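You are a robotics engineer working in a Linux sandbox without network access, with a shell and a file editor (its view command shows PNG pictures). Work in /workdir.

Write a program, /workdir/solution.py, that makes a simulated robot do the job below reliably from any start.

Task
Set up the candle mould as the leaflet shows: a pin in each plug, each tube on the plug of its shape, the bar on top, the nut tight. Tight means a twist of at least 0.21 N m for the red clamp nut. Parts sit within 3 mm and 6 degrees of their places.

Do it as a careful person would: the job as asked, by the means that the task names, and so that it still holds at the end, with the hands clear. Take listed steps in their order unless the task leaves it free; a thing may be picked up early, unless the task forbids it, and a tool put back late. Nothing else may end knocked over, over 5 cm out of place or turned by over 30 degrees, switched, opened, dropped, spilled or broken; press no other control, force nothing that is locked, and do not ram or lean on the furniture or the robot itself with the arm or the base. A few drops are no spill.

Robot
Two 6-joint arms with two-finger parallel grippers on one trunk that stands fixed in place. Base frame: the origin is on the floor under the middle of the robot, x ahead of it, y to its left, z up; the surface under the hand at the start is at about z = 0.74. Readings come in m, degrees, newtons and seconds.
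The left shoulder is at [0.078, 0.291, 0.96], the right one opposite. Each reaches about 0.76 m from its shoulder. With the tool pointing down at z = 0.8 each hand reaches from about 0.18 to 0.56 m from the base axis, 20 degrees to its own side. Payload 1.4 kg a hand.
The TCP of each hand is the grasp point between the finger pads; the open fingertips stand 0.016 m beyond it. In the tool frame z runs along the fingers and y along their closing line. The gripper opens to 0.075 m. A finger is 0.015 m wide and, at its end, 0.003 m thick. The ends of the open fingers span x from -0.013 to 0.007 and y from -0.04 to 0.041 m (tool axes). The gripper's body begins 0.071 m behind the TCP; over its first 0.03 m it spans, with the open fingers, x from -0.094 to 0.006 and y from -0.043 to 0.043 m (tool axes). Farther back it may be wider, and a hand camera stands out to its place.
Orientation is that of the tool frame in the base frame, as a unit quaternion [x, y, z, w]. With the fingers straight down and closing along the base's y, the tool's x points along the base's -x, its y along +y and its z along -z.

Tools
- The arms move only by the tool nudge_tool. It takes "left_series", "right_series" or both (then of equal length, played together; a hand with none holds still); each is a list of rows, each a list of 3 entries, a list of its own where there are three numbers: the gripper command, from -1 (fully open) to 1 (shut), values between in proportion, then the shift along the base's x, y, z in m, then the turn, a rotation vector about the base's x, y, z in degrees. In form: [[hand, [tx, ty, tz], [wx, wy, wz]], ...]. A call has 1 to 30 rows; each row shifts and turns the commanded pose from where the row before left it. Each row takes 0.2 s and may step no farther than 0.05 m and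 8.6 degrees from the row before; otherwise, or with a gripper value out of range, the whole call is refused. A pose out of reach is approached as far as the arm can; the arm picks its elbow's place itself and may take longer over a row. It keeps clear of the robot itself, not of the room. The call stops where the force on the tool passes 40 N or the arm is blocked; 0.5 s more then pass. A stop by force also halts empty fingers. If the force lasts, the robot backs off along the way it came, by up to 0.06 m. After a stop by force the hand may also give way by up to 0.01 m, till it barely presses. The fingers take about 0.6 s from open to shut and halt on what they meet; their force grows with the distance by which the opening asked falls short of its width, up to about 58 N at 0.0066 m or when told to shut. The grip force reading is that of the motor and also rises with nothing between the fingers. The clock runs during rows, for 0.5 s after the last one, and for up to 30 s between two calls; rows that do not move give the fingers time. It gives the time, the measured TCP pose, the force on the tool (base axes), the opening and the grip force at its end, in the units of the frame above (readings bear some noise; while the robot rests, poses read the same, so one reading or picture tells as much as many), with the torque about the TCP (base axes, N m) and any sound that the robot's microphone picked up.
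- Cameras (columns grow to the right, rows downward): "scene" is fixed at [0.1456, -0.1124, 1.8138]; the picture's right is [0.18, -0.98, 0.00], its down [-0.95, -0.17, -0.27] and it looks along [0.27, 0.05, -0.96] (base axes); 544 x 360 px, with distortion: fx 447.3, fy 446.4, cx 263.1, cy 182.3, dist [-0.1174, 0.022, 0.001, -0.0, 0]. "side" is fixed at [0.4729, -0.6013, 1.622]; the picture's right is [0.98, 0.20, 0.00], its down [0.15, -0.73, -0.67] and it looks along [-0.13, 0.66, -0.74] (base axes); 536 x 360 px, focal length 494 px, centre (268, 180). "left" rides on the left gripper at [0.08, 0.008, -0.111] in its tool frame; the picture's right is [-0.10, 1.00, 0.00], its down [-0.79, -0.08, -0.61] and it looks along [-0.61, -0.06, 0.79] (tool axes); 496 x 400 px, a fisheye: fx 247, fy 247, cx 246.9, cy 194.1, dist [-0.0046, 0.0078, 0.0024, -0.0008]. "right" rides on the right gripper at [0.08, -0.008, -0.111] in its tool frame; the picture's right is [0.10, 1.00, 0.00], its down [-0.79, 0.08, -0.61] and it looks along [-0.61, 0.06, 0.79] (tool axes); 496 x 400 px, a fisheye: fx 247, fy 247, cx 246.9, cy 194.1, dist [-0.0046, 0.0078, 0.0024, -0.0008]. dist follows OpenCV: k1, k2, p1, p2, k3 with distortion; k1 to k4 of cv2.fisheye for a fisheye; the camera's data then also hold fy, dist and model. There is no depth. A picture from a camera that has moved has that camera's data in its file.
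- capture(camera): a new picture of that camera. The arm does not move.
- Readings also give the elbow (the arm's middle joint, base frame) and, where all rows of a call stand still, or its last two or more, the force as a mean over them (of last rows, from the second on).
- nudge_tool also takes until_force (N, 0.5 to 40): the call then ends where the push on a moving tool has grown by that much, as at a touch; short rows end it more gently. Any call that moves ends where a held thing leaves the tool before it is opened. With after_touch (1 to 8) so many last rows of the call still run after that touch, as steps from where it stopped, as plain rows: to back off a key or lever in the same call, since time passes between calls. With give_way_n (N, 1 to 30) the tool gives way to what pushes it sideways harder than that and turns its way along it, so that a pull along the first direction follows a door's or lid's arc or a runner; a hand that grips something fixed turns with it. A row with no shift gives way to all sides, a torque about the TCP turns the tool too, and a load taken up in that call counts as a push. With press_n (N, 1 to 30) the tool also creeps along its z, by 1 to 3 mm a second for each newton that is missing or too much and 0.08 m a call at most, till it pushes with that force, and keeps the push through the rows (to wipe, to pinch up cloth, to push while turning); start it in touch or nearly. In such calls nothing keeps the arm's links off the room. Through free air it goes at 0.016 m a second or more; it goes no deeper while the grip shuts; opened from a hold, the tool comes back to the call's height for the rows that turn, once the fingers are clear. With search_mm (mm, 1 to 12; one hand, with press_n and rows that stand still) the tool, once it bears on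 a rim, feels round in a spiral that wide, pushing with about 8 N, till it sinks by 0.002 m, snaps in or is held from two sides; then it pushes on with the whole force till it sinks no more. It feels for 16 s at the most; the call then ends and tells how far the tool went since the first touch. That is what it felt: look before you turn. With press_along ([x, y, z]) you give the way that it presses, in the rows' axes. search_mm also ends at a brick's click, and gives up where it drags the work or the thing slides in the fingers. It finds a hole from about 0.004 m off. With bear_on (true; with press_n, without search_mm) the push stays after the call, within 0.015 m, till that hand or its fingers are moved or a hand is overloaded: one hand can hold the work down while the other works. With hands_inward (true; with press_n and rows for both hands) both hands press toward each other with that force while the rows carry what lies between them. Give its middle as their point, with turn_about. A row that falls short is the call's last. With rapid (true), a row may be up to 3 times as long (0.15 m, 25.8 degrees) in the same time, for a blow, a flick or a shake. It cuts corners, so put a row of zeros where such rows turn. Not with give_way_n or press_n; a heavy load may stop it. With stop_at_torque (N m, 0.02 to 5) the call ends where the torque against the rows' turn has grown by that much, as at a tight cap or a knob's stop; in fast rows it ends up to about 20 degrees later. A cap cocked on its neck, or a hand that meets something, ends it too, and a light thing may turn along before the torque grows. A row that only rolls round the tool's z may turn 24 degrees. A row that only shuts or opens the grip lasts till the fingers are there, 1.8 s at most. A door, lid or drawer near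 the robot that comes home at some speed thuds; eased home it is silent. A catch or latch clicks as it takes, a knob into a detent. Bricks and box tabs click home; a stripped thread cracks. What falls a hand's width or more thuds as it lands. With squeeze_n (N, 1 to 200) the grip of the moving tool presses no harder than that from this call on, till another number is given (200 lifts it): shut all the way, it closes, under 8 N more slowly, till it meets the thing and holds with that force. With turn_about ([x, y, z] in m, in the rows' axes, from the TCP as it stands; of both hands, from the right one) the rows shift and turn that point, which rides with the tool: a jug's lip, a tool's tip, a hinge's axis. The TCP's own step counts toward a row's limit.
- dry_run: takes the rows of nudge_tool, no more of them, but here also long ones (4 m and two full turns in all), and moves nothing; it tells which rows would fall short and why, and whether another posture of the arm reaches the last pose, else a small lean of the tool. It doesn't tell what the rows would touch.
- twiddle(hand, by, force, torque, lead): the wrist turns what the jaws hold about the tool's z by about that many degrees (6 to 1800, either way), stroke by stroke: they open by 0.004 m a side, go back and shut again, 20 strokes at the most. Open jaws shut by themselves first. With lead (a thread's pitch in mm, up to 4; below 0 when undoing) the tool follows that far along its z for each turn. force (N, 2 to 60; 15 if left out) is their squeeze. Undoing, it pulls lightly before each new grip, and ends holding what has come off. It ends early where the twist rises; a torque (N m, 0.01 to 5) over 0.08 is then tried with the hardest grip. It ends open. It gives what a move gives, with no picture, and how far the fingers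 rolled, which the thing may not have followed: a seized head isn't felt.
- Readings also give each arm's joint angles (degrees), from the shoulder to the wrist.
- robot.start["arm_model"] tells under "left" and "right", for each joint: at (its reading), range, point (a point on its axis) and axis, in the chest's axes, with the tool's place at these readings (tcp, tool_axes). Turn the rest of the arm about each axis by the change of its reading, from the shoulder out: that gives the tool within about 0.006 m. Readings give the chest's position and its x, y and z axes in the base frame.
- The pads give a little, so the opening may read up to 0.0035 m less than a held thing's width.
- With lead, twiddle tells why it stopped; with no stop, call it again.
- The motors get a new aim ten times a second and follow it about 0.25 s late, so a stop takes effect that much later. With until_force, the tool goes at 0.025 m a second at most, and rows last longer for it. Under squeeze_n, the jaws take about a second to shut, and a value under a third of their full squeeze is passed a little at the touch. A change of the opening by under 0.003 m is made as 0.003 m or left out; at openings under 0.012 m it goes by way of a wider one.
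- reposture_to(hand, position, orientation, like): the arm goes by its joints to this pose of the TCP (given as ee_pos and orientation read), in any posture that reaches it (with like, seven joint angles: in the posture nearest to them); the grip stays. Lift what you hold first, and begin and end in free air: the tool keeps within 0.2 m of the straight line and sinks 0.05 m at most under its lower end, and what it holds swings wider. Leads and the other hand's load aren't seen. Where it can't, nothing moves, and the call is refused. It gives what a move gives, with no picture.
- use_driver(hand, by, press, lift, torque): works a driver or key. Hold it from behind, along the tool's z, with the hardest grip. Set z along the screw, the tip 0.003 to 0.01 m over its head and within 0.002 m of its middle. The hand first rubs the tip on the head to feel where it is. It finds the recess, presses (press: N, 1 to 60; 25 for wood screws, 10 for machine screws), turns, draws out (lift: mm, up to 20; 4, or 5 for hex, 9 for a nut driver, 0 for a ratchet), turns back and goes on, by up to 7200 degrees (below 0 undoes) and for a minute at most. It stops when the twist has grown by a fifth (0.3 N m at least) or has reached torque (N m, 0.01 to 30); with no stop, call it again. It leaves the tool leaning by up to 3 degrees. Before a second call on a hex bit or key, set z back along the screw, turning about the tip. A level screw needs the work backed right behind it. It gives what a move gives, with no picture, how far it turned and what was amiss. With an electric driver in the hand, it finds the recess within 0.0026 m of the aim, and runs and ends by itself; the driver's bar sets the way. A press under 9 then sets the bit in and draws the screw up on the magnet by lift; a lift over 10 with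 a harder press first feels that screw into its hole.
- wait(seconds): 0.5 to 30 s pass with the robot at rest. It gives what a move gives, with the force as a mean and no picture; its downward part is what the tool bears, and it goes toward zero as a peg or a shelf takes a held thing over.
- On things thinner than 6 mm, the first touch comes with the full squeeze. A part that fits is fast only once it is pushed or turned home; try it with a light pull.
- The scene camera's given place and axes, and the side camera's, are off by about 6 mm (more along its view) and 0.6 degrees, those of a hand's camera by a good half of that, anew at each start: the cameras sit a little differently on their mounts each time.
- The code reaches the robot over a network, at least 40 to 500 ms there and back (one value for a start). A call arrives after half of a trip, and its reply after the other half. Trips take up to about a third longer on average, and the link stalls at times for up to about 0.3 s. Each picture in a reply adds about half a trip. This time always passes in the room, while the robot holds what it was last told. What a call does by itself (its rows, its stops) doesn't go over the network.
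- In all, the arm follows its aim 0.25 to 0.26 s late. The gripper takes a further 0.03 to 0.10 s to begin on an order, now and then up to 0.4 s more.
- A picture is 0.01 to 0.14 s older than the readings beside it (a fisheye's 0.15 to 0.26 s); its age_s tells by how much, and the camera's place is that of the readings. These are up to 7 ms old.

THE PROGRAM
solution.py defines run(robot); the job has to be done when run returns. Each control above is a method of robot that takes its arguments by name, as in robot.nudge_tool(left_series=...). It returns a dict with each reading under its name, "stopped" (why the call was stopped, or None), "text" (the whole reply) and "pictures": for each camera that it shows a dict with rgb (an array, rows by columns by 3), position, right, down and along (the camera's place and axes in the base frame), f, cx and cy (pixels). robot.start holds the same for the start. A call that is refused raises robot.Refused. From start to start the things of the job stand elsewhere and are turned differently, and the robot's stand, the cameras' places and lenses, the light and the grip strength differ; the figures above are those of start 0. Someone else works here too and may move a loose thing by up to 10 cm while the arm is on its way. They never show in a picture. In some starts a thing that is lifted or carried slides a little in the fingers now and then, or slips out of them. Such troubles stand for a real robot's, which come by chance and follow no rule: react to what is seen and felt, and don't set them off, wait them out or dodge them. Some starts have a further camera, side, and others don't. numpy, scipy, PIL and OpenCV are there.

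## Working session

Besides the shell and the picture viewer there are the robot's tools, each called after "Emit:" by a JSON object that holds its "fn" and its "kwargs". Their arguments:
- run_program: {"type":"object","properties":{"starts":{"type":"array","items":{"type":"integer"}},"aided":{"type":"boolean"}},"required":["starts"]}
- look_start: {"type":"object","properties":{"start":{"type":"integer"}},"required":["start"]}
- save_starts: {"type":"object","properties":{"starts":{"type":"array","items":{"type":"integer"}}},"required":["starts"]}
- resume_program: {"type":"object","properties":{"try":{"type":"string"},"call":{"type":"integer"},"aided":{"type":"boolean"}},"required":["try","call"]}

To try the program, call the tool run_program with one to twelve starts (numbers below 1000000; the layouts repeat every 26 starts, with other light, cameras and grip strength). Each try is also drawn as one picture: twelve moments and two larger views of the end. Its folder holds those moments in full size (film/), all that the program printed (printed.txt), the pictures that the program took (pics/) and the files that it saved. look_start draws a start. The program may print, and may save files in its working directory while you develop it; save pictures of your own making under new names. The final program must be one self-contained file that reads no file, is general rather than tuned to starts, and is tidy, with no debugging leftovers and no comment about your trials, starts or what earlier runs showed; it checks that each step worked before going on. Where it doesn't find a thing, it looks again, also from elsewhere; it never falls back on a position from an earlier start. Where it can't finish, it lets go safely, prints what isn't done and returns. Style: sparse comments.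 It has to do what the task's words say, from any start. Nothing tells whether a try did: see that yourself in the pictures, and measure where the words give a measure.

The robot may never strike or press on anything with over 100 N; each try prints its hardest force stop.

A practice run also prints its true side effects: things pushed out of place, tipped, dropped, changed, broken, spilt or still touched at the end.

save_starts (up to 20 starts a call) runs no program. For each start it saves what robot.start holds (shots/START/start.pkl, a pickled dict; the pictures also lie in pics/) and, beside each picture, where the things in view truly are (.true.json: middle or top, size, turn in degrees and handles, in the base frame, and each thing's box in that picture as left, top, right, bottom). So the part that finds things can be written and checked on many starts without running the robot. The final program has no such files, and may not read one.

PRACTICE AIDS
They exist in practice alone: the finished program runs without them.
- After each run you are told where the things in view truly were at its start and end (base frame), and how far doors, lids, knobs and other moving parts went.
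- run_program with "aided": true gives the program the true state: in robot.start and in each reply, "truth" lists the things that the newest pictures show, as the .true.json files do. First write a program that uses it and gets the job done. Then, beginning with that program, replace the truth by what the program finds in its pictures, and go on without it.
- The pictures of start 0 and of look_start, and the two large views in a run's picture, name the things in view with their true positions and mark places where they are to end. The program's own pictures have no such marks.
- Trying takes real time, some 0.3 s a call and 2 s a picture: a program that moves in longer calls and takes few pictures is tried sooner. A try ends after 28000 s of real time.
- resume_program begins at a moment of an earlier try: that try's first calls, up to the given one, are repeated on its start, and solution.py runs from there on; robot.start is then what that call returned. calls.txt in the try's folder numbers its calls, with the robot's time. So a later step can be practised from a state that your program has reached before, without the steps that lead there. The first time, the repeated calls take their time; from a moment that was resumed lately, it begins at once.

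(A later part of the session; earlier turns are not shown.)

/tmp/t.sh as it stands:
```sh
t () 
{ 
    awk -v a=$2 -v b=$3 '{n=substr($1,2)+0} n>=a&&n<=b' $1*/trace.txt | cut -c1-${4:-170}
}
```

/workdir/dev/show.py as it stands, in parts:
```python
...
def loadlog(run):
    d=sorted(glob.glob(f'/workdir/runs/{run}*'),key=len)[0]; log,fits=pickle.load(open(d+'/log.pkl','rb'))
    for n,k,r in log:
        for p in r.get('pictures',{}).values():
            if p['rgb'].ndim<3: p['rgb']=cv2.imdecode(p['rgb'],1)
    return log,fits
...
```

Emit:
{"fn": "run_program", "kwargs": {"starts": [1,2,3,7,8,13], "aided": true}}

```text
start 1: the program ran to its end; ended at 533 s after 204 calls; force stops 0; side effects: none; picture: runs/027_start1/film.png
truly, at the start (base frame, m): wick pin middle [0.406, -0.287, 0.793], turned -97.0 degrees; wick pin middle [0.442, -0.291, 0.793], turned -97.0 degrees; wick pin middle [0.478, -0.295, 0.793], turned -97.0 degrees; wick pin middle [0.514, -0.299, 0.793], turned -97.0 degrees; round mould tube middle [0.6, 0.209, 0.775], turned -155.0 degrees; square mould tube middle [0.518, 0.173, 0.775], turned 175.0 degrees; oval mould tube middle [0.39, 0.217, 0.775], turned 42.0 degrees; hexagonal mould tube middle [0.573, 0.089, 0.775], turned -1.0 degrees; wick bar middle [0.358, -0.043, 0.745], turned -78.0 degrees; red clamp nut middle [0.324, -0.246, 0.747], turned -68.0 degrees; green ring tile middle [0.349, -0.439, 0.754], turned -98.0 degrees; orange ring tile middle [0.349, -0.527, 0.754], turned -82.0 degrees; candle mould base middle [0.48, -0.055, 0.796], turned -90.0 degrees; indigo ring tile middle [0.349, -0.615, 0.754], turned -82.0 degrees; teal ring tile middle [0.423, -0.439, 0.754], turned -86.0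 degrees; yellow ring tile middle [0.423, -0.527, 0.754], turned -98.0 degrees
truly, at the end (base frame, m): wick pin middle [0.409, -0.292, 0.793], turned -95.0 degrees; wick pin middle [0.445, -0.295, 0.793], turned -95.0 degrees; wick pin middle [0.481, -0.298, 0.793], turned -95.0 degrees; wick pin middle [0.517, -0.302, 0.793], turned -95.0 degrees; round mould tube middle [0.604, 0.213, 0.775], turned -158.0 degrees; square mould tube middle [0.404, -0.202, 0.766], turned -179.0 degrees; oval mould tube middle [0.39, 0.217, 0.775], turned 42.0 degrees; hexagonal mould tube middle [0.573, 0.089, 0.775], turned -1.0 degrees; wick bar middle [0.358, -0.042, 0.745], turned -79.0 degrees; red clamp nut middle [0.324, -0.246, 0.747], turned -68.0 degrees; orange ring tile middle [0.349, -0.527, 0.754], turned -82.0 degrees; green ring tile middle [0.349, -0.439, 0.754], turned -98.0 degrees; indigo ring tile middle [0.349, -0.615, 0.754], turned -82.0 degrees; yellow ring tile middle [0.423, -0.527, 0.754], turned -98.0 degrees; teal ring tile middle [0.423, -0.439, 0.754], turned -86.0 degrees; magenta ring tile middle [0.423, -0.615, 0.754], turned -98.0 degrees
[49 125s] ! dropped square tube 12 26 [([0.547, 0.2, 0.761], -179.0, 90)]
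[49 125s] ! trouble drill
[54 136s] ! found square tube [553.  203.8 760.1] lean 88
[55 136s] ! trouble there is no grasp for the square tube
[59 162s] ! trouble there is no grasp for the square tube
[88 239s] ! moved round mould tube [0.6, 0.209, 0.775] -> [0.604, 0.213, 0.775] -155.0 -157.0 tilt 0
[92 247s] ! moved square mould tube [0.543, 0.2, 0.761] -> [0.543, 0.205, 0.765] 177.0 177.0 tilt 90
[100 267s] ! moved wick pin block [0.459, -0.291, 0.753] -> [0.462, -0.295, 0.753] -97.0 -95.0 tilt 0
[102 270s] ! moved square mould tube [0.414, -0.243, 0.797] -> [0.404, -0.202, 0.766] -167.0 -179.0 tilt 99
[104 273s] ! staged 
[108 282s] ! trouble the square tube is not where it was
[138 361s] ! trouble the square tube was not found
[169 441s] ! trouble the square tube was not found
[200 521s] ! trouble the square tube was not found
[200 521s] ! GIVE UP the square tube was not found
[204 532s] DONE squ 207.6/1/99 ova 329.2/132/0 rou 209.7/0/0 hex 261.9/29/0 bar 152.0/11/0 nut 266.2/0/0

start 2: the program ran to its end; ended at 240 s after 76 calls; force stops 0; side effects: none; picture: runs/027_start2/film.png
truly, at the start (base frame, m): wick pin middle [0.38, -0.137, 0.793], turned -91.0 degrees; wick pin middle [0.416, -0.138, 0.793], turned -91.0 degrees; wick pin middle [0.452, -0.139, 0.793], turned -91.0 degrees; wick pin middle [0.488, -0.14, 0.793], turned -91.0 degrees; round mould tube middle [0.436, 0.225, 0.775], turned -139.0 degrees; square mould tube middle [0.642, 0.305, 0.775], turned 155.0 degrees; oval mould tube middle [0.561, 0.245, 0.775], turned -8.0 degrees; hexagonal mould tube middle [0.485, 0.305, 0.775], turned -118.0 degrees; wick bar middle [0.374, 0.048, 0.745], turned 98.0 degrees; red clamp nut middle [0.607, -0.093, 0.747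], turned -137.0 degrees; orange ring tile middle [0.399, -0.427, 0.754], turned -82.0 degrees; indigo ring tile middle [0.399, -0.515, 0.754], turned -82.0 degrees; green ring tile middle [0.399, -0.339, 0.754], turned -98.0 degrees; yellow ring tile middle [0.473, -0.427, 0.754], turned -98.0 degrees; magenta ring tile middle [0.473, -0.515, 0.754], turned -98.0 degrees; teal ring tile middle [0.473, -0.339, 0.754], turned -86.0 degrees
truly, at the end (base frame, m): wick pin middle [0.38, -0.137, 0.793], turned -91.0 degrees; wick pin middle [0.416, -0.138, 0.793], turned -91.0 degrees; wick pin middle [0.452, -0.139, 0.793], turned -91.0 degrees; wick pin middle [0.488, -0.14, 0.793], turned -91.0 degrees; round mould tube middle [0.436, 0.225, 0.775], turned -139.0 degrees; square mould tube middle [0.603, 0.267, 0.761], turned -164.0 degrees; oval mould tube middle [0.557, 0.252, 0.775], turned 7.0 degrees; hexagonal mould tube middle [0.485, 0.305, 0.775], turned -118.0 degrees; wick bar middle [0.374, 0.048, 0.745], turned 98.0 degrees; red clamp nut middle [0.607, -0.093, 0.747], turned -137.0 degrees; indigo ring tile middle [0.399, -0.515, 0.754], turned -82.0 degrees; orange ring tile middle [0.399, -0.427, 0.754], turned -82.0 degrees; green ring tile middle [0.399, -0.339, 0.754], turned -98.0 degrees; magenta ring tile middle [0.473, -0.515, 0.754], turned -98.0 degrees; yellow ring tile middle [0.473, -0.427, 0.754], turned -98.0 degrees; teal ring tile middle [0.473, -0.339, 0.754], turned -86.0 degrees
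[38 108s] ! moved square mould tube [0.642, 0.305, 0.775] -> [0.737, 0.302, 0.775] 155.0 154.0 tilt 0
[58 144s] ! moved oval mould tube [0.561, 0.245, 0.775] -> [0.557, 0.252, 0.775] -8.0 7.0 tilt 0
[59 146s] ! dropped square tube 13 25 [([0.603, 0.267, 0.761], -164.0, 90)]
[59 146s] ! trouble drill
[64 157s] ! found square tube [604.4 272.6 757.3] lean 89
[65 157s] ! trouble there is no grasp for the square tube
[67 157s] ! trouble there is no grasp for the square tube
[69 157s] ! trouble there is no grasp for the square tube
[71 157s] ! trouble there is no grasp for the square tube
[73 157s] ! trouble there is no grasp for the square tube
[75 157s] ! trouble there is no grasp for the square tube
[75 157s] ! GIVE UP there is no grasp for the square tube
[76 157s] DONE squ 195.3/16/90 ova 253.2/97/0 rou 125.0/0/0 hex 363.3/32/0 bar 180.0/8/0 nut 187.2/0/0

start 3: the program ran to its end; ended at 601 s after 240 calls; force stops 0; side effects: mould hexagonal on the floor; picture: runs/027_start3/film.png
truly, at the start (base frame, m): wick pin middle [0.44, -0.191, 0.793], turned -96.0 degrees; wick pin middle [0.476, -0.195, 0.793], turned -96.0 degrees; wick pin middle [0.512, -0.198, 0.793], turned -96.0 degrees; wick pin middle [0.548, -0.202, 0.793], turned -96.0 degrees; round mould tube middle [0.472, 0.197, 0.775], turned -5.0 degrees; square mould tube middle [0.542, 0.207, 0.775], turned -42.0 degrees; oval mould tube middle [0.619, 0.004, 0.775], turned 122.0 degrees; hexagonal mould tube middle [0.384, 0.259, 0.775], turned -27.0 degrees; wick bar middle [0.374, -0.087, 0.745], turned -98.0 degrees; red clamp nut middle [0.477, -0.28, 0.747], turned -178.0 degrees; orange ring tile middle [0.399, -0.477, 0.754], turned -82.0 degrees; indigo ring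 tile middle [0.399, -0.565, 0.754], turned -82.0 degrees; green ring tile middle [0.399, -0.389, 0.754], turned -98.0 degrees; yellow ring tile middle [0.473, -0.477, 0.754], turned -98.0 degrees; magenta ring tile middle [0.473, -0.565, 0.754], turned -98.0 degrees; teal ring tile middle [0.473, -0.389, 0.754], turned -86.0 degrees
truly, at the end (base frame, m): wick pin middle [0.44, -0.191, 0.793], turned -96.0 degrees; wick pin middle [0.476, -0.195, 0.793], turned -96.0 degrees; wick pin middle [0.512, -0.198, 0.793], turned -96.0 degrees; wick pin middle [0.548, -0.202, 0.793], turned -96.0 degrees; round mould tube middle [0.53, 0.095, 0.795], turned -53.0 degrees; square mould tube middle [0.53, 0.039, 0.795], turned 180.0 degrees; oval mould tube middle [0.53, -0.049, 0.795], turned 91.0 degrees; hexagonal mould tube middle [0.986, 0.539, 0.021], turned -176.0 degrees; wick bar middle [0.374, -0.087, 0.745], turned -98.0 degrees; red clamp nut middle [0.477, -0.28, 0.747], turned -178.0 degrees; orange ring tile middle [0.399, -0.477, 0.754], turned -82.0 degrees; indigo ring tile middle [0.399, -0.565, 0.754], turned -82.0 degrees; green ring tile middle [0.399, -0.389, 0.754], turned -98.0 degrees; yellow ring tile middle [0.473, -0.477, 0.754], turned -98.0 degrees; magenta ring tile middle [0.473, -0.565, 0.754], turned -98.0 degrees; teal ring tile middle [0.473, -0.389, 0.754], turned -86.0 degrees
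[46 120s] ! moved round mould tube [0.472, 0.197, 0.775] -> [0.442, 0.221, 0.775] -5.0 -7.0 tilt 0
[47 121s] ! dropped square tube 10 17 [([0.55, 0.196, 0.761], 50.0, 90)]
[47 121s] ! trouble drill
[52 132s] ! found square tube [551.8 191.9 768.3] lean 95
[55 143s] ! trouble there is no grasp for the square tube
[107 256s] ! dropped oval tube 5 18 [([0.619, 0.003, 0.775], 123.0, 0)]
[107 256s] ! trouble drill
[113 269s] ! found oval tube [617.1   1.2 790.6] lean 1
[158 366s] ! dropped round tube 1 18 [([0.441, 0.222, 0.775], -7.0, 0)]
[158 366s] ! trouble drill
[163 376s] ! found round tube [443.  218.4 775.2] lean 1
[203 462s] ! dropped hexagonal tube 3 26 [([0.926, 0.515, 0.029], -166.0, 89)]
[203 462s] ! trouble drill
[209 478s] ! found hexagonal tube [ 516.9 -111.7  797.2] lean 7
[213 491s] ! trouble the hexagonal tube is not where it was
[218 505s] ! found hexagonal tube [ 526.7 -106.1  792.3] lean 18
[222 515s] ! trouble there is no grasp for the hexagonal tube
[226 528s] ! trouble there is no grasp for the hexagonal tube
[228 528s] ! trouble there is no grasp for the hexagonal tube
[230 528s] ! trouble there is no grasp for the hexagonal tube
[236 586s] ! trouble the hexagonal tube is not where it was
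[236 586s] ! GIVE UP the hexagonal tube is not where it was
[240 601s] DONE squ 0.2/0/0 ova 0.2/1/0 rou 0.2/0/0 hex 1105.2/34/90 bar 197.8/172/0 nut 297.5/0/0

start 7: the program ran to its end; ended at 880 s after 286 calls; force stops 3, the hardest at 40 N; side effects: none; picture: runs/027_start7/film.png
truly, at the start (base frame, m): wick pin middle [0.403, -0.18, 0.793], turned -110.0 degrees; wick pin middle [0.437, -0.193, 0.793], turned -110.0 degrees; wick pin middle [0.47, -0.205, 0.793], turned -110.0 degrees; wick pin middle [0.504, -0.218, 0.793], turned -110.0 degrees; round mould tube middle [0.564, 0.079, 0.775], turned 177.0 degrees; square mould tube middle [0.385, 0.258, 0.775], turned -17.0 degrees; oval mould tube middle [0.678, 0.303, 0.775], turned -87.0 degrees; hexagonal mould tube middle [0.509, 0.267, 0.775], turned 140.0 degrees; wick bar middle [0.384, -0.004, 0.745], turned -82.0 degrees; red clamp nut middle [0.568, 0.002, 0.747], turned 162.0 degrees; orange ring tile middle [0.349, -0.427, 0.754], turned -82.0 degrees; indigo ring tile middle [0.349, -0.515, 0.754], turned -82.0 degrees; green ring tile middle [0.349, -0.339, 0.754], turned -98.0 degrees; yellow ring tile middle [0.423, -0.427, 0.754], turned -98.0 degrees; magenta ring tile middle [0.423, -0.515, 0.754], turned -98.0 degrees; candle mould base middle [0.48, 0.045, 0.796], turned -90.0 degrees
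truly, at the end (base frame, m): wick pin middle [0.403, -0.18, 0.793], turned -110.0 degrees; wick pin middle [0.437, -0.193, 0.793], turned -110.0 degrees; wick pin middle [0.47, -0.205, 0.793], turned -110.0 degrees; wick pin middle [0.504, -0.218, 0.793], turned -110.0 degrees; round mould tube middle [0.591, 0.006, 0.763], turned -170.0 degrees; square mould tube middle [0.479, 0.089, 0.795], turned -90.0 degrees; oval mould tube middle [0.48, 0.001, 0.795], turned -91.0 degrees; hexagonal mould tube middle [0.509, 0.267, 0.775], turned 140.0 degrees; wick bar middle [0.384, -0.004, 0.745], turned -82.0 degrees; red clamp nut middle [0.535, -0.012, 0.747], turned 164.0 degrees; indigo ring tile middle [0.349, -0.515, 0.754], turned -82.0 degrees; orange ring tile middle [0.349, -0.427, 0.754], turned -82.0 degrees; green ring tile middle [0.349, -0.339, 0.754], turned -98.0 degrees; magenta ring tile middle [0.423, -0.515, 0.754], turned -98.0 degrees; yellow ring tile middle [0.423, -0.427, 0.754], turned -98.0 degrees; teal ring tile middle [0.423, -0.339, 0.754], turned -86.0 degrees
[48 139s] ! dropped square tube 2 21 [([0.383, 0.259, 0.775], -18.0, 0)]
[48 139s] ! trouble drill
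[53 151s] ! found square tube [381.1 249.1 790.2] lean 2
[96 253s] ! dropped oval tube 6 28 [([0.564, 0.292, 0.775], -85.0, 180)]
[96 253s] ! trouble drill
[100 260s] ! trouble the left arm was stopped on its way
[104 268s] ! trouble the left arm was stopped on its way
[108 277s] ! found oval tube [562.4 283.6 775.1] lean 2
[229 578s] ! moved red clamp nut [0.568, 0.002, 0.747] -> [0.535, -0.012, 0.747] 162.0 164.0 tilt 0
[230 579s] ! dropped round tube 1 18 [([0.591, 0.006, 0.763], -170.0, 90)]
[230 579s] ! trouble drill
[263 713s] ! trouble the round tube was not found
[270 742s] ! found round tube [622.6 205.8 766.6] lean 89
[273 750s] ! trouble there is no grasp for the round tube
[276 750s] ! trouble there is no grasp for the round tube
[279 750s] ! trouble there is no grasp for the round tube
[282 750s] ! trouble there is no grasp for the round tube
[285 750s] ! trouble there is no grasp for the round tube
[285 750s] ! GIVE UP there is no grasp for the round tube
[286 750s] DONE squ 1.0/0/0 ova 0.2/179/180 rou 180.7/0/90 hex 323.9/50/0 bar 140.3/8/0 nut 127.8/0/0

start 8: the program ran to its end; ended at 553 s after 246 calls; force stops 0; side effects: none; picture: runs/027_start8/film.png
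truly, at the start (base frame, m): wick pin middle [0.364, -0.192, 0.793], turned -102.0 degrees; wick pin middle [0.399, -0.199, 0.793], turned -102.0 degrees; wick pin middle [0.434, -0.207, 0.793], turned -102.0 degrees; wick pin middle [0.47, -0.214, 0.793], turned -102.0 degrees; round mould tube middle [0.432, 0.268, 0.775], turned 111.0 degrees; square mould tube middle [0.552, 0.245, 0.775], turned -58.0 degrees; oval mould tube middle [0.553, 0.171, 0.775], turned -105.0 degrees; hexagonal mould tube middle [0.351, 0.221, 0.775], turned -87.0 degrees; wick bar middle [0.352, 0.035, 0.745], turned -83.0 degrees; red clamp nut middle [0.541, -0.261, 0.747], turned 30.0 degrees; orange ring tile middle [0.349, -0.477, 0.754], turned -82.0 degrees; green ring tile middle [0.349, -0.389, 0.754], turned -98.0 degrees; indigo ring tile middle [0.349, -0.565, 0.754], turned -82.0 degrees; yellow ring tile middle [0.423, -0.477, 0.754], turned -98.0 degrees; teal ring tile middle [0.423, -0.389, 0.754], turned -86.0 degrees; magenta ring tile middle [0.423, -0.565, 0.754], turned -98.0 degrees
truly, at the end (base frame, m): wick pin middle [0.364, -0.192, 0.793], turned -102.0 degrees; wick pin middle [0.399, -0.199, 0.793], turned -102.0 degrees; wick pin middle [0.434, -0.207, 0.793], turned -102.0 degrees; wick pin middle [0.47, -0.214, 0.793], turned -102.0 degrees; round mould tube middle [0.48, 0.095, 0.795], turned 11.0 degrees; square mould tube middle [0.48, 0.039, 0.795], turned -90.0 degrees; oval mould tube middle [0.48, -0.049, 0.795], turned -90.0 degrees; hexagonal mould tube middle [0.48, -0.105, 0.795], turned -90.0 degrees; wick bar middle [0.352, 0.035, 0.745], turned -83.0 degrees; red clamp nut middle [0.541, -0.261, 0.747], turned 30.0 degrees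; orange ring tile middle [0.349, -0.477, 0.754], turned -82.0 degrees; indigo ring tile middle [0.349, -0.565, 0.754], turned -82.0 degrees; green ring tile middle [0.349, -0.389, 0.754], turned -98.0 degrees; yellow ring tile middle [0.423, -0.477, 0.754], turned -98.0 degrees; magenta ring tile middle [0.423, -0.565, 0.754], turned -98.0 degrees; teal ring tile middle [0.423, -0.389, 0.754], turned -86.0 degrees
[51 131s] ! dropped square tube 8 17 [([0.534, 0.225, 0.775], -62.0, 0)]
[51 131s] ! trouble drill
[57 143s] ! found square tube [537.4 220.8 774.8] lean 2
[100 231s] ! dropped oval tube 6 16 [([0.555, 0.167, 0.775], -105.0, 0)]
[100 231s] ! trouble drill
[105 242s] ! found oval tube [557.8 164.2 774.9] lean 1
[149 334s] ! dropped round tube 9 24 [([0.442, 0.252, 0.775], 100.0, 0)]
[149 334s] ! trouble drill
[154 344s] ! found round tube [444.1 248.9 774.9] lean 1
[206 462s] ! dropped hexagonal tube 1 25 [([0.354, 0.219, 0.775], -86.0, 0)]
[206 462s] ! trouble drill
[212 478s] ! found hexagonal tube [356.2 215.7 775.1] lean 1
[246 552s] DONE squ 0.2/0/0 ova 0.2/0/0 rou 0.2/0/0 hex 0.2/0/0 bar 161.4/7/0 nut 281.6/0/0

start 13: the program ran to its end; ended at 1148 s after 368 calls; force stops 0; side effects: mould round on the floor; mould round was dropped, not set down; mould square was dropped, not set down; mould oval was dropped, not set down; picture: runs/027_start13/film.png
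truly, at the start (base frame, m): wick pin middle [0.481, -0.136, 0.793], turned -98.0 degrees; wick pin middle [0.517, -0.142, 0.793], turned -98.0 degrees; wick pin middle [0.552, -0.147, 0.793], turned -98.0 degrees; wick pin middle [0.588, -0.152, 0.793], turned -98.0 degrees; round mould tube middle [0.431, 0.35, 0.775], turned 91.0 degrees; square mould tube middle [0.399, 0.214, 0.775], turned -75.0 degrees; oval mould tube middle [0.595, 0.332, 0.775], turned -15.0 degrees; hexagonal mould tube middle [0.517, 0.375, 0.775], turned -112.0 degrees; wick bar middle [0.414, -0.05, 0.745], turned -96.0 degrees; red clamp nut middle [0.441, 0.115, 0.747], turned 88.0 degrees; indigo ring tile middle [0.399, -0.465, 0.754], turned -82.0 degrees; orange ring tile middle [0.399, -0.377, 0.754], turned -82.0 degrees; green ring tile middle [0.399, -0.289, 0.754], turned -98.0 degrees; magenta ring tile middle [0.473, -0.465, 0.754], turned -98.0 degrees; yellow ring tile middle [0.473, -0.377, 0.754], turned -98.0 degrees; candle mould base middle [0.53, 0.095, 0.796], turned -90.0 degrees
truly, at the end (base frame, m): wick pin middle [0.481, -0.136, 0.793], turned -98.0 degrees; wick pin middle [0.517, -0.142, 0.793], turned -98.0 degrees; wick pin middle [0.552, -0.147, 0.793], turned -98.0 degrees; wick pin middle [0.588, -0.152, 0.793], turned -98.0 degrees; round mould tube middle [0.673, 1.018, 0.023], turned 48.0 degrees; square mould tube middle [0.53, 0.139, 0.795], turned -90.0 degrees; oval mould tube middle [0.53, 0.051, 0.795], turned -90.0 degrees; hexagonal mould tube middle [0.517, 0.375, 0.775], turned -112.0 degrees; wick bar middle [0.414, -0.05, 0.745], turned -96.0 degrees; red clamp nut middle [0.441, 0.115, 0.747], turned 88.0 degrees; indigo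 ring tile middle [0.399, -0.465, 0.754], turned -82.0 degrees; orange ring tile middle [0.399, -0.377, 0.754], turned -82.0 degrees; magenta ring tile middle [0.473, -0.465, 0.754], turned -98.0 degrees; green ring tile middle [0.399, -0.289, 0.754], turned -98.0 degrees; yellow ring tile middle [0.473, -0.377, 0.754], turned -98.0 degrees
[50 128s] ! dropped square tube 20 28 [([0.415, 0.155, 0.761], 110.0, 90)]
[50 128s] ! trouble drill
[56 141s] ! found square tube [421.4 151.8 767.4] lean 91
[95 226s] ! dropped oval tube 17 24 [([0.603, 0.182, 0.768], 9.0, 108)]
[95 226s] ! trouble drill
[101 239s] ! found oval tube [609.8 179.1 773.2] lean 110
[126 305s] ! staged 
[172 397s] ! dropped round tube 16 27 [([0.499, 0.826, 0.024], -132.0, 90)]
[172 397s] ! trouble drill
[204 516s] ! trouble the round tube was not found
[236 637s] ! trouble the round tube was not found
[268 758s] ! trouble the round tube was not found
[300 881s] ! trouble the round tube was not found
[332 1005s] ! trouble the round tube was not found
[364 1134s] ! trouble the round tube was not found
[364 1134s] ! GIVE UP the round tube was not found
[368 1148s] DONE squ 0.2/0/0 ova 0.2/0/180 rou 1137.3/0/90 hex 380.7/38/0 bar 206.3/174/0 nut 135.6/0/0
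```

```bash
cd /workdir/runs; . /tmp/t.sh; t 027_start7 94 110 200 | grep -v "    fit" ; echo; t 027_start7 110 232 200 | grep -E "STOP|grasp|left \[" | grep -v travel; echo; t 027_start1 55 104 200 | grep -v "    fit\|   line"
```

```text
[94 247s]  check [ 306.2 -199.3   28.8    0.2   -0.5    3.2] gap 35.7 hold [-1.6 -0.   0.4 -0.2  0.5 -0. ] err [ 2.8 -0.4 -1.4] (3.0, 0)
[95 252s] SOUND heard: thud
[96 253s]   gap 45.0 -> 45.7 force 0.1
[96 253s] ! dropped oval tube 6 28 [([0.564, 0.292, 0.775], -85.0, 180)]
[96 253s] ! trouble drill
[97 255s]   gap 0.0 -> 0.0 force 43.6
[98 258s]    line True [-22.1   0.5 -37.    0.    5.5  -0.1]
[100 260s] STOP stopped in row 2 (left hand): the force on the tool passed its limit at 40 N (the readings are from after the stop); the commanded pose is now the measured one
[100 260s] ! trouble the left arm was stopped on its way
[101 262s]   gap 14.0 -> 14.0 force 0.1
[102 265s]    line True [-21.8   0.5 -25.8  -0.1   4.1   0.1]
[104 268s] STOP stopped in row 3 (left hand): the force on the tool passed its limit at 40 N (the readings are from after the stop); the commanded pose is now the measured one
[104 268s] ! trouble the left arm was stopped on its way
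[105 270s] STOP stopped in row 7 (left hand): the force on the tool passed its limit at 40 N (the readings are from after the stop); the commanded pose is now the measured one
[105 270s]    line False [-33.6  -0.4 -46.5  -0.    8.7  -0.1]
[107 277s]   travel left [ 3.6  2.6  8.8  1.7 -1.5 -0.3]
[108 277s] ! found oval tube [562.4 283.6 775.1] lean 2
[109 282s]   gap 53.0 -> 53.0 force 0.1
[110 288s]   travel left [ 4.7  0.3  7.6  0.3 -2.3  0.2]

[120 309s] grasp oval tube cost 3.4 left tilt 30 pinch [ 0.  0. 60.] 
[209 535s] left [ 0.3  0.4  0.7 -0.4 -0.  -2.4] (array([ 0. , -0. ,  0.2]), -1.0, 180)
[219 556s] grasp round tube cost 2.1 left tilt 25 pinch [ 0.  0. 45.] 

[55 136s] ! trouble there is no grasp for the square tube
[57 156s]   gap 58.0 -> 57.8 force 0.1
[58 162s]   travel left [ 0.2 -1.1 -0.2 -0.1  0.2  0. ]
[59 162s] ! trouble there is no grasp for the square tube
[62 174s]   travel left [ 1.9 -0.6 -0.3  0.  -0.3 -0.1]
[64 186s]   gap 67.0 -> 67.0 force 0.1
[66 197s]   travel right [-1.2  1.9  1.2  0.2 -0.2  0.2]
[76 216s] grasp square tube cost 7.7 right tilt 45 pinch [ 0.  0. 52.] rough
[88 239s] ! moved round mould tube [0.6, 0.209, 0.775] -> [0.604, 0.213, 0.775] -155.0 -157.0 tilt 0
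[92 247s] ! moved square mould tube [0.543, 0.2, 0.761] -> [0.543, 0.205, 0.765] 177.0 177.0 tilt 90
[92 247s]   gap 0.0 -> 42.0 force 57.9
[95 252s]  check [ 464.5 -151.3  104.    -4.4  -93.3    1.3] gap 41.8 hold [ 0.3 -0.4  4.6  0.1  0.4 -0.3] err [ 22.9 -15.   63.9] (267.0, 114)
[97 261s]   travel right [-0.3  0.   0.  -0.1  0.3  0.2]
[98 261s]  check [ 4.3  1.9 43.8  0.2 -0.4 -0. ] gap 41.8 hold [-3.5  0.   2.5  0.   0.   0. ] err [25.4  7.  -5.2] (-78.0, 156)
[100 267s] ! moved wick pin block [0.459, -0.291, 0.753] -> [0.462, -0.295, 0.753] -97.0 -95.0 tilt 0
[100 267s]  push to -6.0 [-6.2 -3.6 14.  -0.6  3.1  1.4] F [-1.5, 1.1, 5.8]
[102 270s] ! moved square mould tube [0.414, -0.243, 0.797] -> [0.404, -0.202, 0.766] -167.0 -179.0 tilt 99
[102 270s]   gap 58.0 -> 57.8 force 0.1
[104 273s] ! staged 
[55 141s]   travel left [ 0.4  0.4 -0.6  0.1  0.2  0. ]
[56 141s] ! found square tube [421.4 151.8 767.4] lean 91
[57 146s]   gap 58.0 -> 58.3 force 0.1
[58 152s]   travel left [ 0.1 -0.6  1.2  0.2  0.1  0.1]
[61 155s] grasp square tube cost 3.1 left tilt 45 pinch [ 0.  0. 52.] 
[64 161s]   gap 0.0 -> 41.4 force 57.3
[67 166s]  check [ 23.2  84.1  51.1 -59.6 -75.3 -59.8] gap 41.4 hold [ 0.3  0.2 -0.9 -0.2 -0.3  0.4] err [-0.7  1.2  1.8] (219.0, 90)
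[69 175s]   travel left [-0.4  0.2  2.9 -0.5 -0.2  0.2]
[70 175s]  check [ -0.9  -0.2 109.8  -0.2   0.8   0.5] gap 41.4 hold [ 1.3  0.3 -1.6 -0.2 -0.3  0.4] err [ 0.6 -0.1  2.6] (0.0, 2)
[72 179s]  check [ 1.3  0.6 25.9  0.1  0.3 -0.1] gap 41.4 hold [ 1.3  0.3 -1.7 -0.2 -0.1  0.4] err [0.5 0.5 2.7] (0.0, 1)
[74 184s]  push to 7.0 [ 0.8  0.5  8.4  0.   0.1 -0. ] F [-1.3, 0.9, 0.7]
[75 187s]  push to -3.6 [ 1.  -0.   2.  -0.2 -0.   0.3] F [-2.1, 1.6, 4.0]
[76 189s]  push to -5.0 [ 0.9  0.   1.6  0.1 -0.   0.1] F [-5.1, 0.9, 2.2]
[78 192s]   gap 49.0 -> 49.3 force 0.0
[80 195s] left [-0.1 -0.2  2.9  0.   0.1  0.1] (array([ 0. , -0. ,  0.2]), 0.0, 0)
[80 195s] ==== step 2 set_tube ['oval tube']
[82 199s]   gap 69.0 -> 69.5 force 0.1
[84 207s]   travel left [-0.   1.1 -1.4  0.2 -0.   0.1]
[87 209s] grasp oval tube cost 3.0 left tilt 30 pinch [ 0.  0. 45.] 
[90 214s]   gap 0.0 -> 52.6 force 58.0
[93 219s]  check [283.7 -63.6  25.3  -0.4   0.3  77.8] gap 52.6 hold [-0.4 -0.2  1.7  0.1 -0.1  0.1] err [ 1.7  1.7 -0.9] (75.0, 0)
[95 226s]   gap 61.0 -> 60.5 force 0.1
[95 226s] ! dropped oval tube 17 24 [([0.603, 0.182, 0.768], 9.0, 108)]
[95 226s] ! trouble drill
[96 228s]   gap 0.0 -> 0.0 force 40.7
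[100 239s]   travel left [-1.1 -0.2  0.6  0.2 -0.   0.2]
[101 239s] ! found oval tube [609.8 179.1 773.2] lean 110
[103 254s]   gap 68.0 -> 68.4 force 0.0
```

View /workdir/runs/027_start7/film.png

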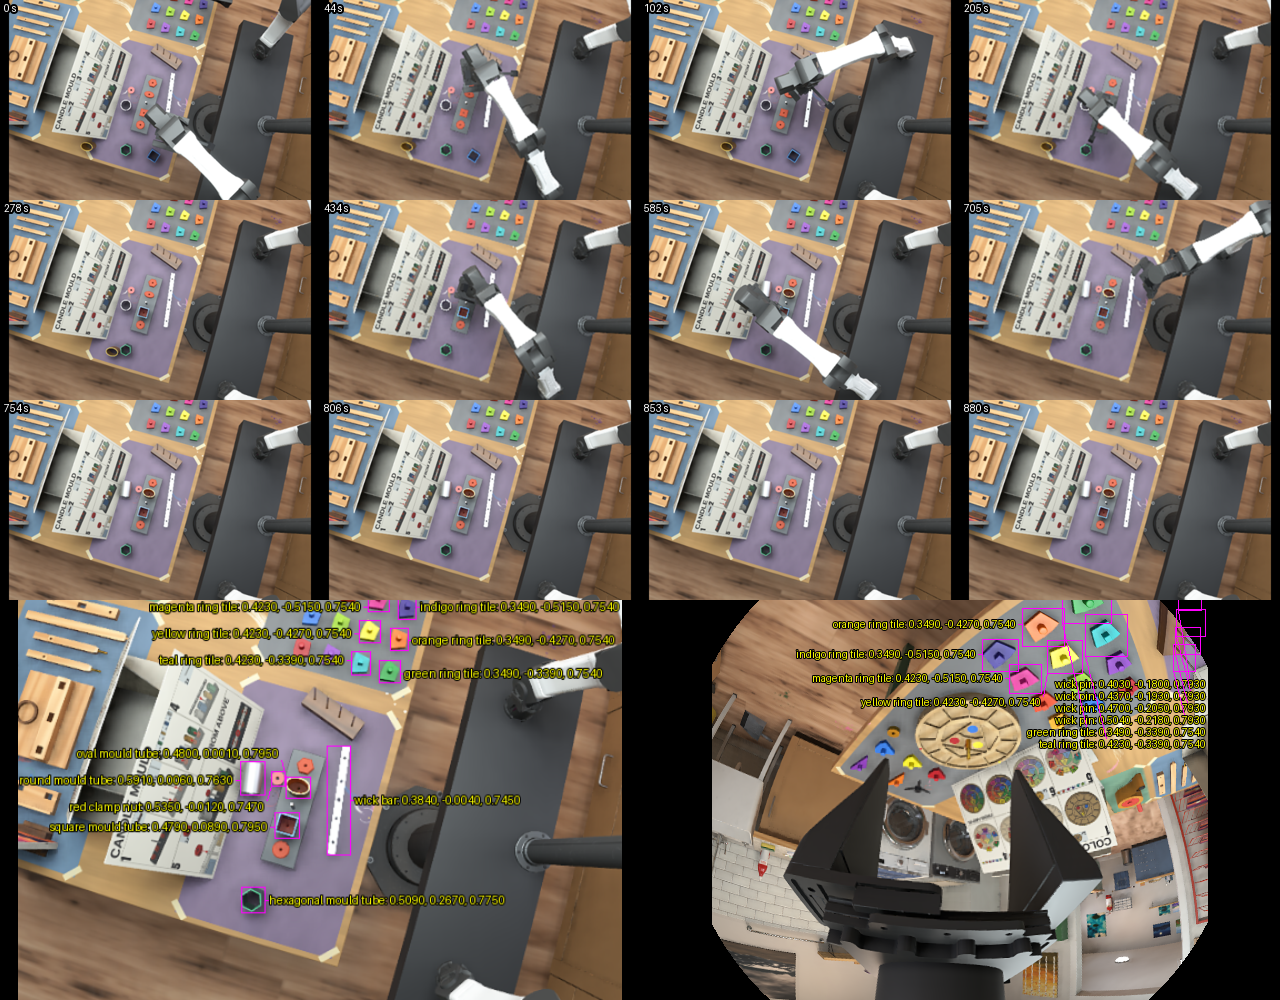

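```bash
cd /workdir/runs; . /tmp/t.sh; t 027_start7 120 175 150 | grep -v "    fit" | head -60; cd ../dev; python3 - <<'EOF'
from show import *
log,_=loadlog('027_start7')
for c in (96,97,98,99,100,102,104,105,107):
    r=log[c][2]; print(c,log[c][0],r.get('left_joint angles'),r.get('left_ft_force'),r.get('left_ee_pos'))
EOF
```

```text
[120 309s]    line True [ 2.9  1.1  5.7 -0.1 -2.1  0.3]
[120 309s] grasp oval tube cost 3.4 left tilt 30 pinch [ 0.  0. 60.] 
[121 312s]    line True [ 2.3  0.3  7.1 -0.1 -2.4 -0.2]
[122 314s]    line True [ 1.8  0.4  5.1 -0.1 -2.1  0.2]
[123 317s]    line True [ 1.6  0.8  5.6  0.1 -1.8  0. ]
[124 319s]    line True [ 1.3  0.4  4.8 -0.1 -1.7  0.1]
[126 322s]    line True [ 1.6  2.4  4.3  0.1 -1.9  0.2]
[127 325s]    line True [ 1.5  1.1  4.3 -0.1 -1.8  0.3]
[128 327s]    line True [ 1.5  2.   4.1  0.3 -1.8 -0. ]
[129 329s]    line True [ 1.   1.1  4.1 -0.1 -1.7  0.1]
[131 332s]   gap 0.0 -> 36.0 force 57.3
[132 335s]    line True [ 4.2  0.2  9.3 -0.1 -2.7  0. ]
[133 338s]    line True [ 4.4 -0.4 10.4 -0.2 -2.6  0. ]
[134 338s]  check [294.2 -98.7  48.9  -4.6   0.3   5.8] gap 36.0 hold [ 2.5  0.1  4.3 -0.2  1.5  0.2] err [ 4.3 -0.9 -1.4] (5.0, 175)
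[135 344s]   travel left [ 5.4  1.3 10.7 -0.3 -2.5  0.3]
[136 344s]  check [ -0.6  -6.5 114.9  -3.3   0.2  -0.2] gap 36.0 hold [ 2.9 -0.   3.2 -0.3  0.8  0.4] err [0.5 0.5 0.7] (-1.0, 177)
[137 349s]    line True [ 4.5  1.6  7.3 -0.1 -2.7  0.4]
[138 352s]    line True [ 3.6  2.3  5.4 -0.1 -2.3  0.4]
[139 354s]    line True [ 2.   3.4  4.9  0.2 -1.8  0.4]
[140 356s]    line True [ 1.9  3.4  3.9  0.1 -1.7  0.5]
[141 356s]  check [ 4.4 -4.7 31.4 -2.  -0.1  0.7] gap 36.0 hold [ 3.1 -0.   2.5 -0.4  0.6  0.4] err [0.4 0.5 0.2] (0.0, 179)
[142 360s]    line True [ 2.1  1.9  5.3  0.  -1.7  0.4]
[143 362s]    line True [ 4.1  1.8  5.6 -0.2 -2.   0.5]
[144 364s]    line True [ 1.8  3.9  2.1  0.1 -1.6  0.5]
[145 366s]    line True [ 1.3  2.9  2.3  0.1 -1.7  0.4]
[146 369s]    line True [ 6.3  0.2 10.5 -0.8 -2.9  0.6]
[146 369s]  push to 7.0 [-0.7 -9.7 17.7 -2.9  0.8  0.6] F [-2.9, 4.1, 0.1]
[147 376s]  turn at 17.7 [ 7.2  3.5 16.6 -0.5 -0.7  0. ] F [3.3, -4.4, -0.3] Tz 0.0
[148 379s]    line True [-0.5  3.8  0.4  0.3 -1.   0.1]
[149 381s]    line True [ 0.4  3.6  1.3  0.2 -1.1  0.3]
[150 383s]    line True [ 0.5  3.5  0.9  0.2 -1.2  0.5]
[151 385s]    line True [ 0.7  3.7  0.7  0.2 -1.3  0.5]
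[152 385s]  check [ 4.  -1.6 26.8 -1.1 -0.3  0.4] gap 36.0 hold [ 3.2 -0.1  2.4 -0.3  0.8  0.4] err [-0.2  1.   0.6] (0.0, 180)
[153 389s]    line True [ 0.9  2.9  2.7  0.2 -1.2  0.3]
[154 391s]    line True [-0.9  4.2 -0.2  0.4 -0.9  0.3]
[155 393s]    line True [-0.1  2.6  2.2  0.3 -1.1  0.2]
[156 395s]    line True [ 0.7  3.6  1.9  0.3 -1.1  0.4]
[157 398s]    line True [ 5.7 -1.3 10.3 -0.7 -2.6  0.3]
[157 398s]  push to 7.0 [-2.8 -8.1 17.5 -2.6  0.7  0.3] F [-1.1, 1.4, 1.4]
[158 406s]  turn at 17.5 [ 5.1  2.7 17.  -0.5 -0.6  0. ] F [4.0, -4.5, -0.2] Tz 0.06
[159 408s]    line True [-0.4  3.4 -3.4  0.4 -0.8  0.2]
[160 410s]    line True [ 0.4  3.3 -3.1  0.3 -1.   0.2]
[161 412s]    line True [-1.   4.8 -3.2  0.6 -0.6  0.2]
[162 414s]    line True [-1.5  3.5 -2.9  0.6 -0.6  0.1]
[163 414s]  check [ 4.6  0.4 23.5 -0.4 -0.3  0.4] gap 36.0 hold [ 3.4  0.   2.3 -0.2  1.1  0.1] err [0.4 0.7 0.2] (0.0, 180)
[164 418s]    line True [-0.3  2.9  3.2  0.2 -0.9  0.1]
[165 420s]    line True [-0.1  2.5  1.3 -0.  -1.1  0.1]
[166 422s]    line True [-0.4  2.8  2.   0.2 -1.   0.1]
[167 424s]    line True [ 0.2  2.2  1.7  0.  -1.2  0.1]
[168 427s]    line True [ 6.3 -1.  10.7 -1.  -2.7  0.3]
[168 427s]  push to 7.0 [ -2.1 -10.6  17.9  -2.7   1.    0.3] F [-0.7, 0.3, 2.2]
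[169 434s]  turn at 17.9 [ 7.1  4.  17.5 -0.1 -0.7 -0. ] F [2.4, -3.6, -0.8] Tz 0.09
[170 437s]    line True [-1.3  1.1 -0.9  0.1 -0.8  0.1]
[171 437s]  check [ 0.   0.8 25.3 -0.7 -0.1 -0.2] gap 36.0 hold [ 3.2 -0.1  2.4 -0.2  1.1  0.3] err [-0.1  0.3  0.1] (-1.0, 180)
[172 440s]    line True [ 0.3  1.7  1.5  0.2 -0.8  0.1]
[173 442s]    line True [ 0.6  1.9  0.7  0.1 -1.   0.3]
[174 444s]    line True [ 0.4  2.3 -1.   0.1 -0.9  0.3]
[175 447s]    line True [-0.1  3.  -1.3  0.2 -0.9  0.3]
96 nudge_tool [-0.4, 58.0, 0.0, 28.9, 47.5, 91.5, 2.9] [-8.6, 0.4, -2.2] [0.6863, 0.307, 0.9742]
97 nudge_tool [-0.5, 59.2, 0.0, 26.9, 48.6, 91.2, 2.6] [2.8, 0.0, 2.1] [0.6869, 0.3071, 0.9718]
98 nudge_tool [-0.6, 59.5, 0.0, 25.2, 55.5, 91.1, 2.5] [-20.5, -0.2, -10.7] [0.6657, 0.3074, 0.9633]
99 capture None None None
100 nudge_tool [-0.5, 60.1, 0.0, 25.7, 56.8, 91.2, 2.4] [8.2, -0.9, 1.5] [0.6602, 0.3068, 0.9518]
102 nudge_tool [-0.6, 58.3, 0.0, 24.7, 62.9, 91.1, 2.4] [-17.2, -0.4, -9.3] [0.6386, 0.3076, 0.9646]
104 nudge_tool [-0.5, 59.7, 0.0, 22.7, 65.5, 91.2, 2.4] [3.4, -0.6, 1.1] [0.6334, 0.3068, 0.9583]
105 nudge_tool [-0.5, 59.6, 0.0, 24.8, 72.3, 91.2, 2.3] [-6.9, 0.5, -4.2] [0.6005, 0.3058, 0.9394]
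107 nudge_tool [-53.1, -12.4, 0.0, 93.1, 68.6, 87.9, -1.8] [1.6, 1.7, 2.5] [0.232, 0.521, 1.0878]
```

```bash
cd /workdir/runs; . /tmp/t.sh; t 027_start1/ 56 95 120 | grep  "fit square" | awk '{c[$1]++} c[$1]<2'; cd ../dev; python3 show.py 027_start1/ 59 67 69 75 81 86 91 95 -p square -z 1.6 -w 200 -n 4
```

```text
awk: fatal: cannot open file `027_start1/*/trace.txt' for reading: No such file or directory
Traceback (most recent call last):
  File "/workdir/dev/show.py", line 12, in <module>
    a=ap.parse_args(); log,fits=loadlog(a.run); ims=[]
                                ~~~~~~~^^^^^^^
  File "/workdir/dev/show.py", line 5, in loadlog
    d=sorted(glob.glob(f'/workdir/runs/{run}*'),key=len)[0]; log,fits=pickle.load(open(d+'/log.pkl','rb'))
                                                                                  ~~~~^^^^^^^^^^^^^^^^^^^
FileNotFoundError: [Errno 2] No such file or directory: '/workdir/runs/027_start1/film/log.pkl'
```

View /tmp/a.png

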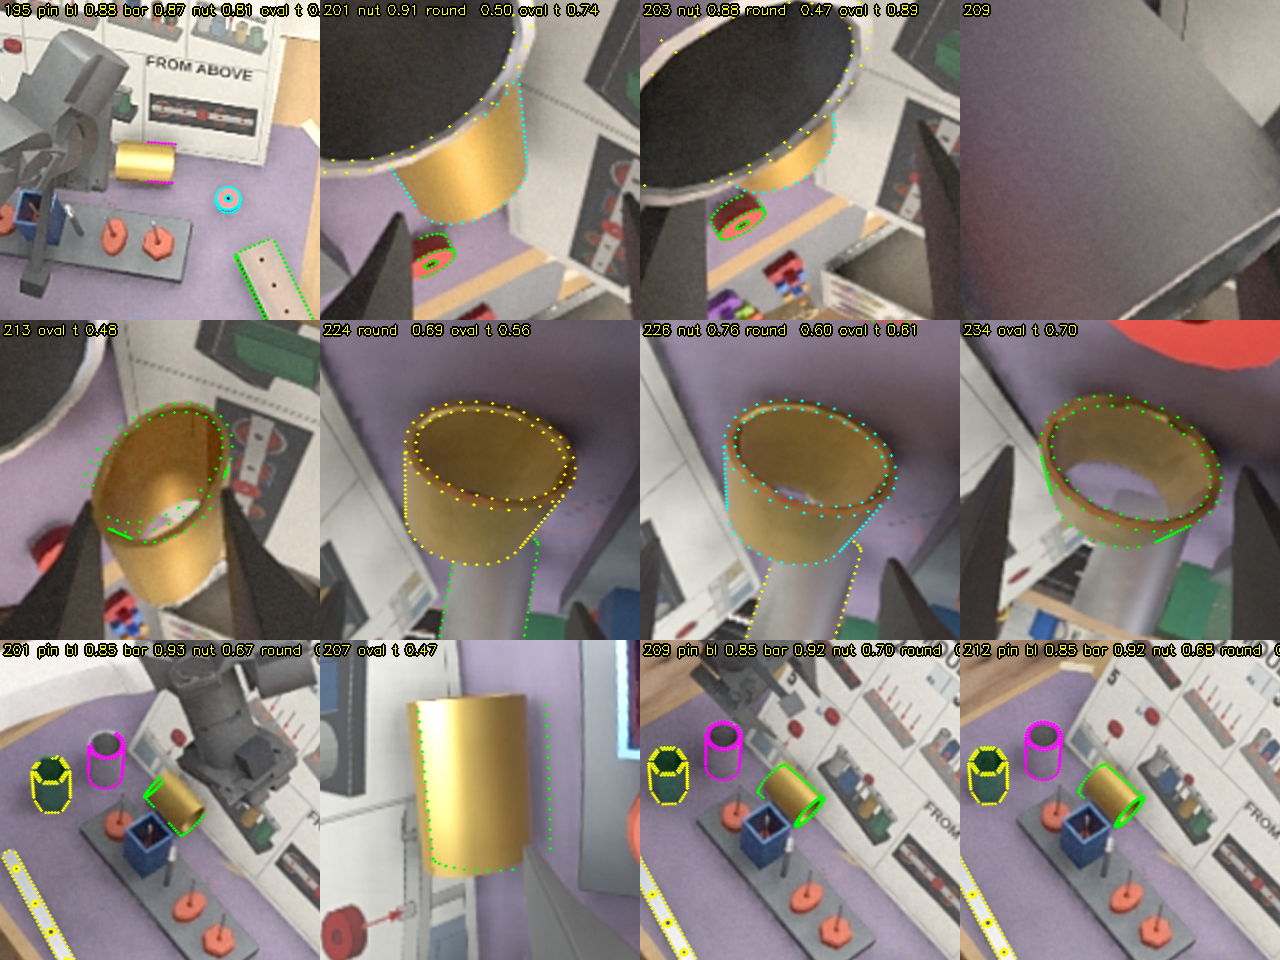

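```bash
cd /workdir/runs; echo 't () { awk -v a=$2 -v b=$3 '"'"'{n=substr($1,2)+0} n>=a&&n<=b'"'"' /workdir/runs/$1/trace.txt | cut -c1-${4:-170}; }' > /tmp/t.sh; . /tmp/t.sh; t 027_start1 56 95 120 | grep  "fit square" | awk '{c[$1]++} c[$1]<2'; cd ../dev; python3 show.py 027_start1 59 67 69 75 81 86 91 95 -p square -z 1.6 -w 200 -n 4
```

```text
[56 136s]     fit square tube q 0.93 sup 43 [ -2.3  -0.2   8.2  -4.  139.5   6.7]
[59 162s]     fit square tube q 0.87 sup 31 [ -1.9   2.2  -5.3  -5.4 125.7   4.4]
[67 197s]     fit square tube q 0.63 sup 43 [ 6.8 -0.6  1.4 -1.1  4.5 -1. ]
[72 206s]     fit square tube q 0.71 sup 39 [ 3.9  7.7 -0.9 -0.2 89.6  0.6]
[81 225s]     fit square tube q 0.79 sup 35 [ 0.2 -1.  -1.3 -1.3  0.2 -2.6]
[86 234s]     fit square tube q 0.72 sup 60 [-1.2 -0.9  0.4  1.2 -0.1 -1.2]
[91 245s]     fit square tube q 0.78 sup 43 [ 1.3 -0.   0.3 -0.7  0.1  0.5]
[95 252s]     fit square tube q 0.34 sup 20 [ 1.6 -1.  -4.3 -0.4 -0.2  0. ]
```

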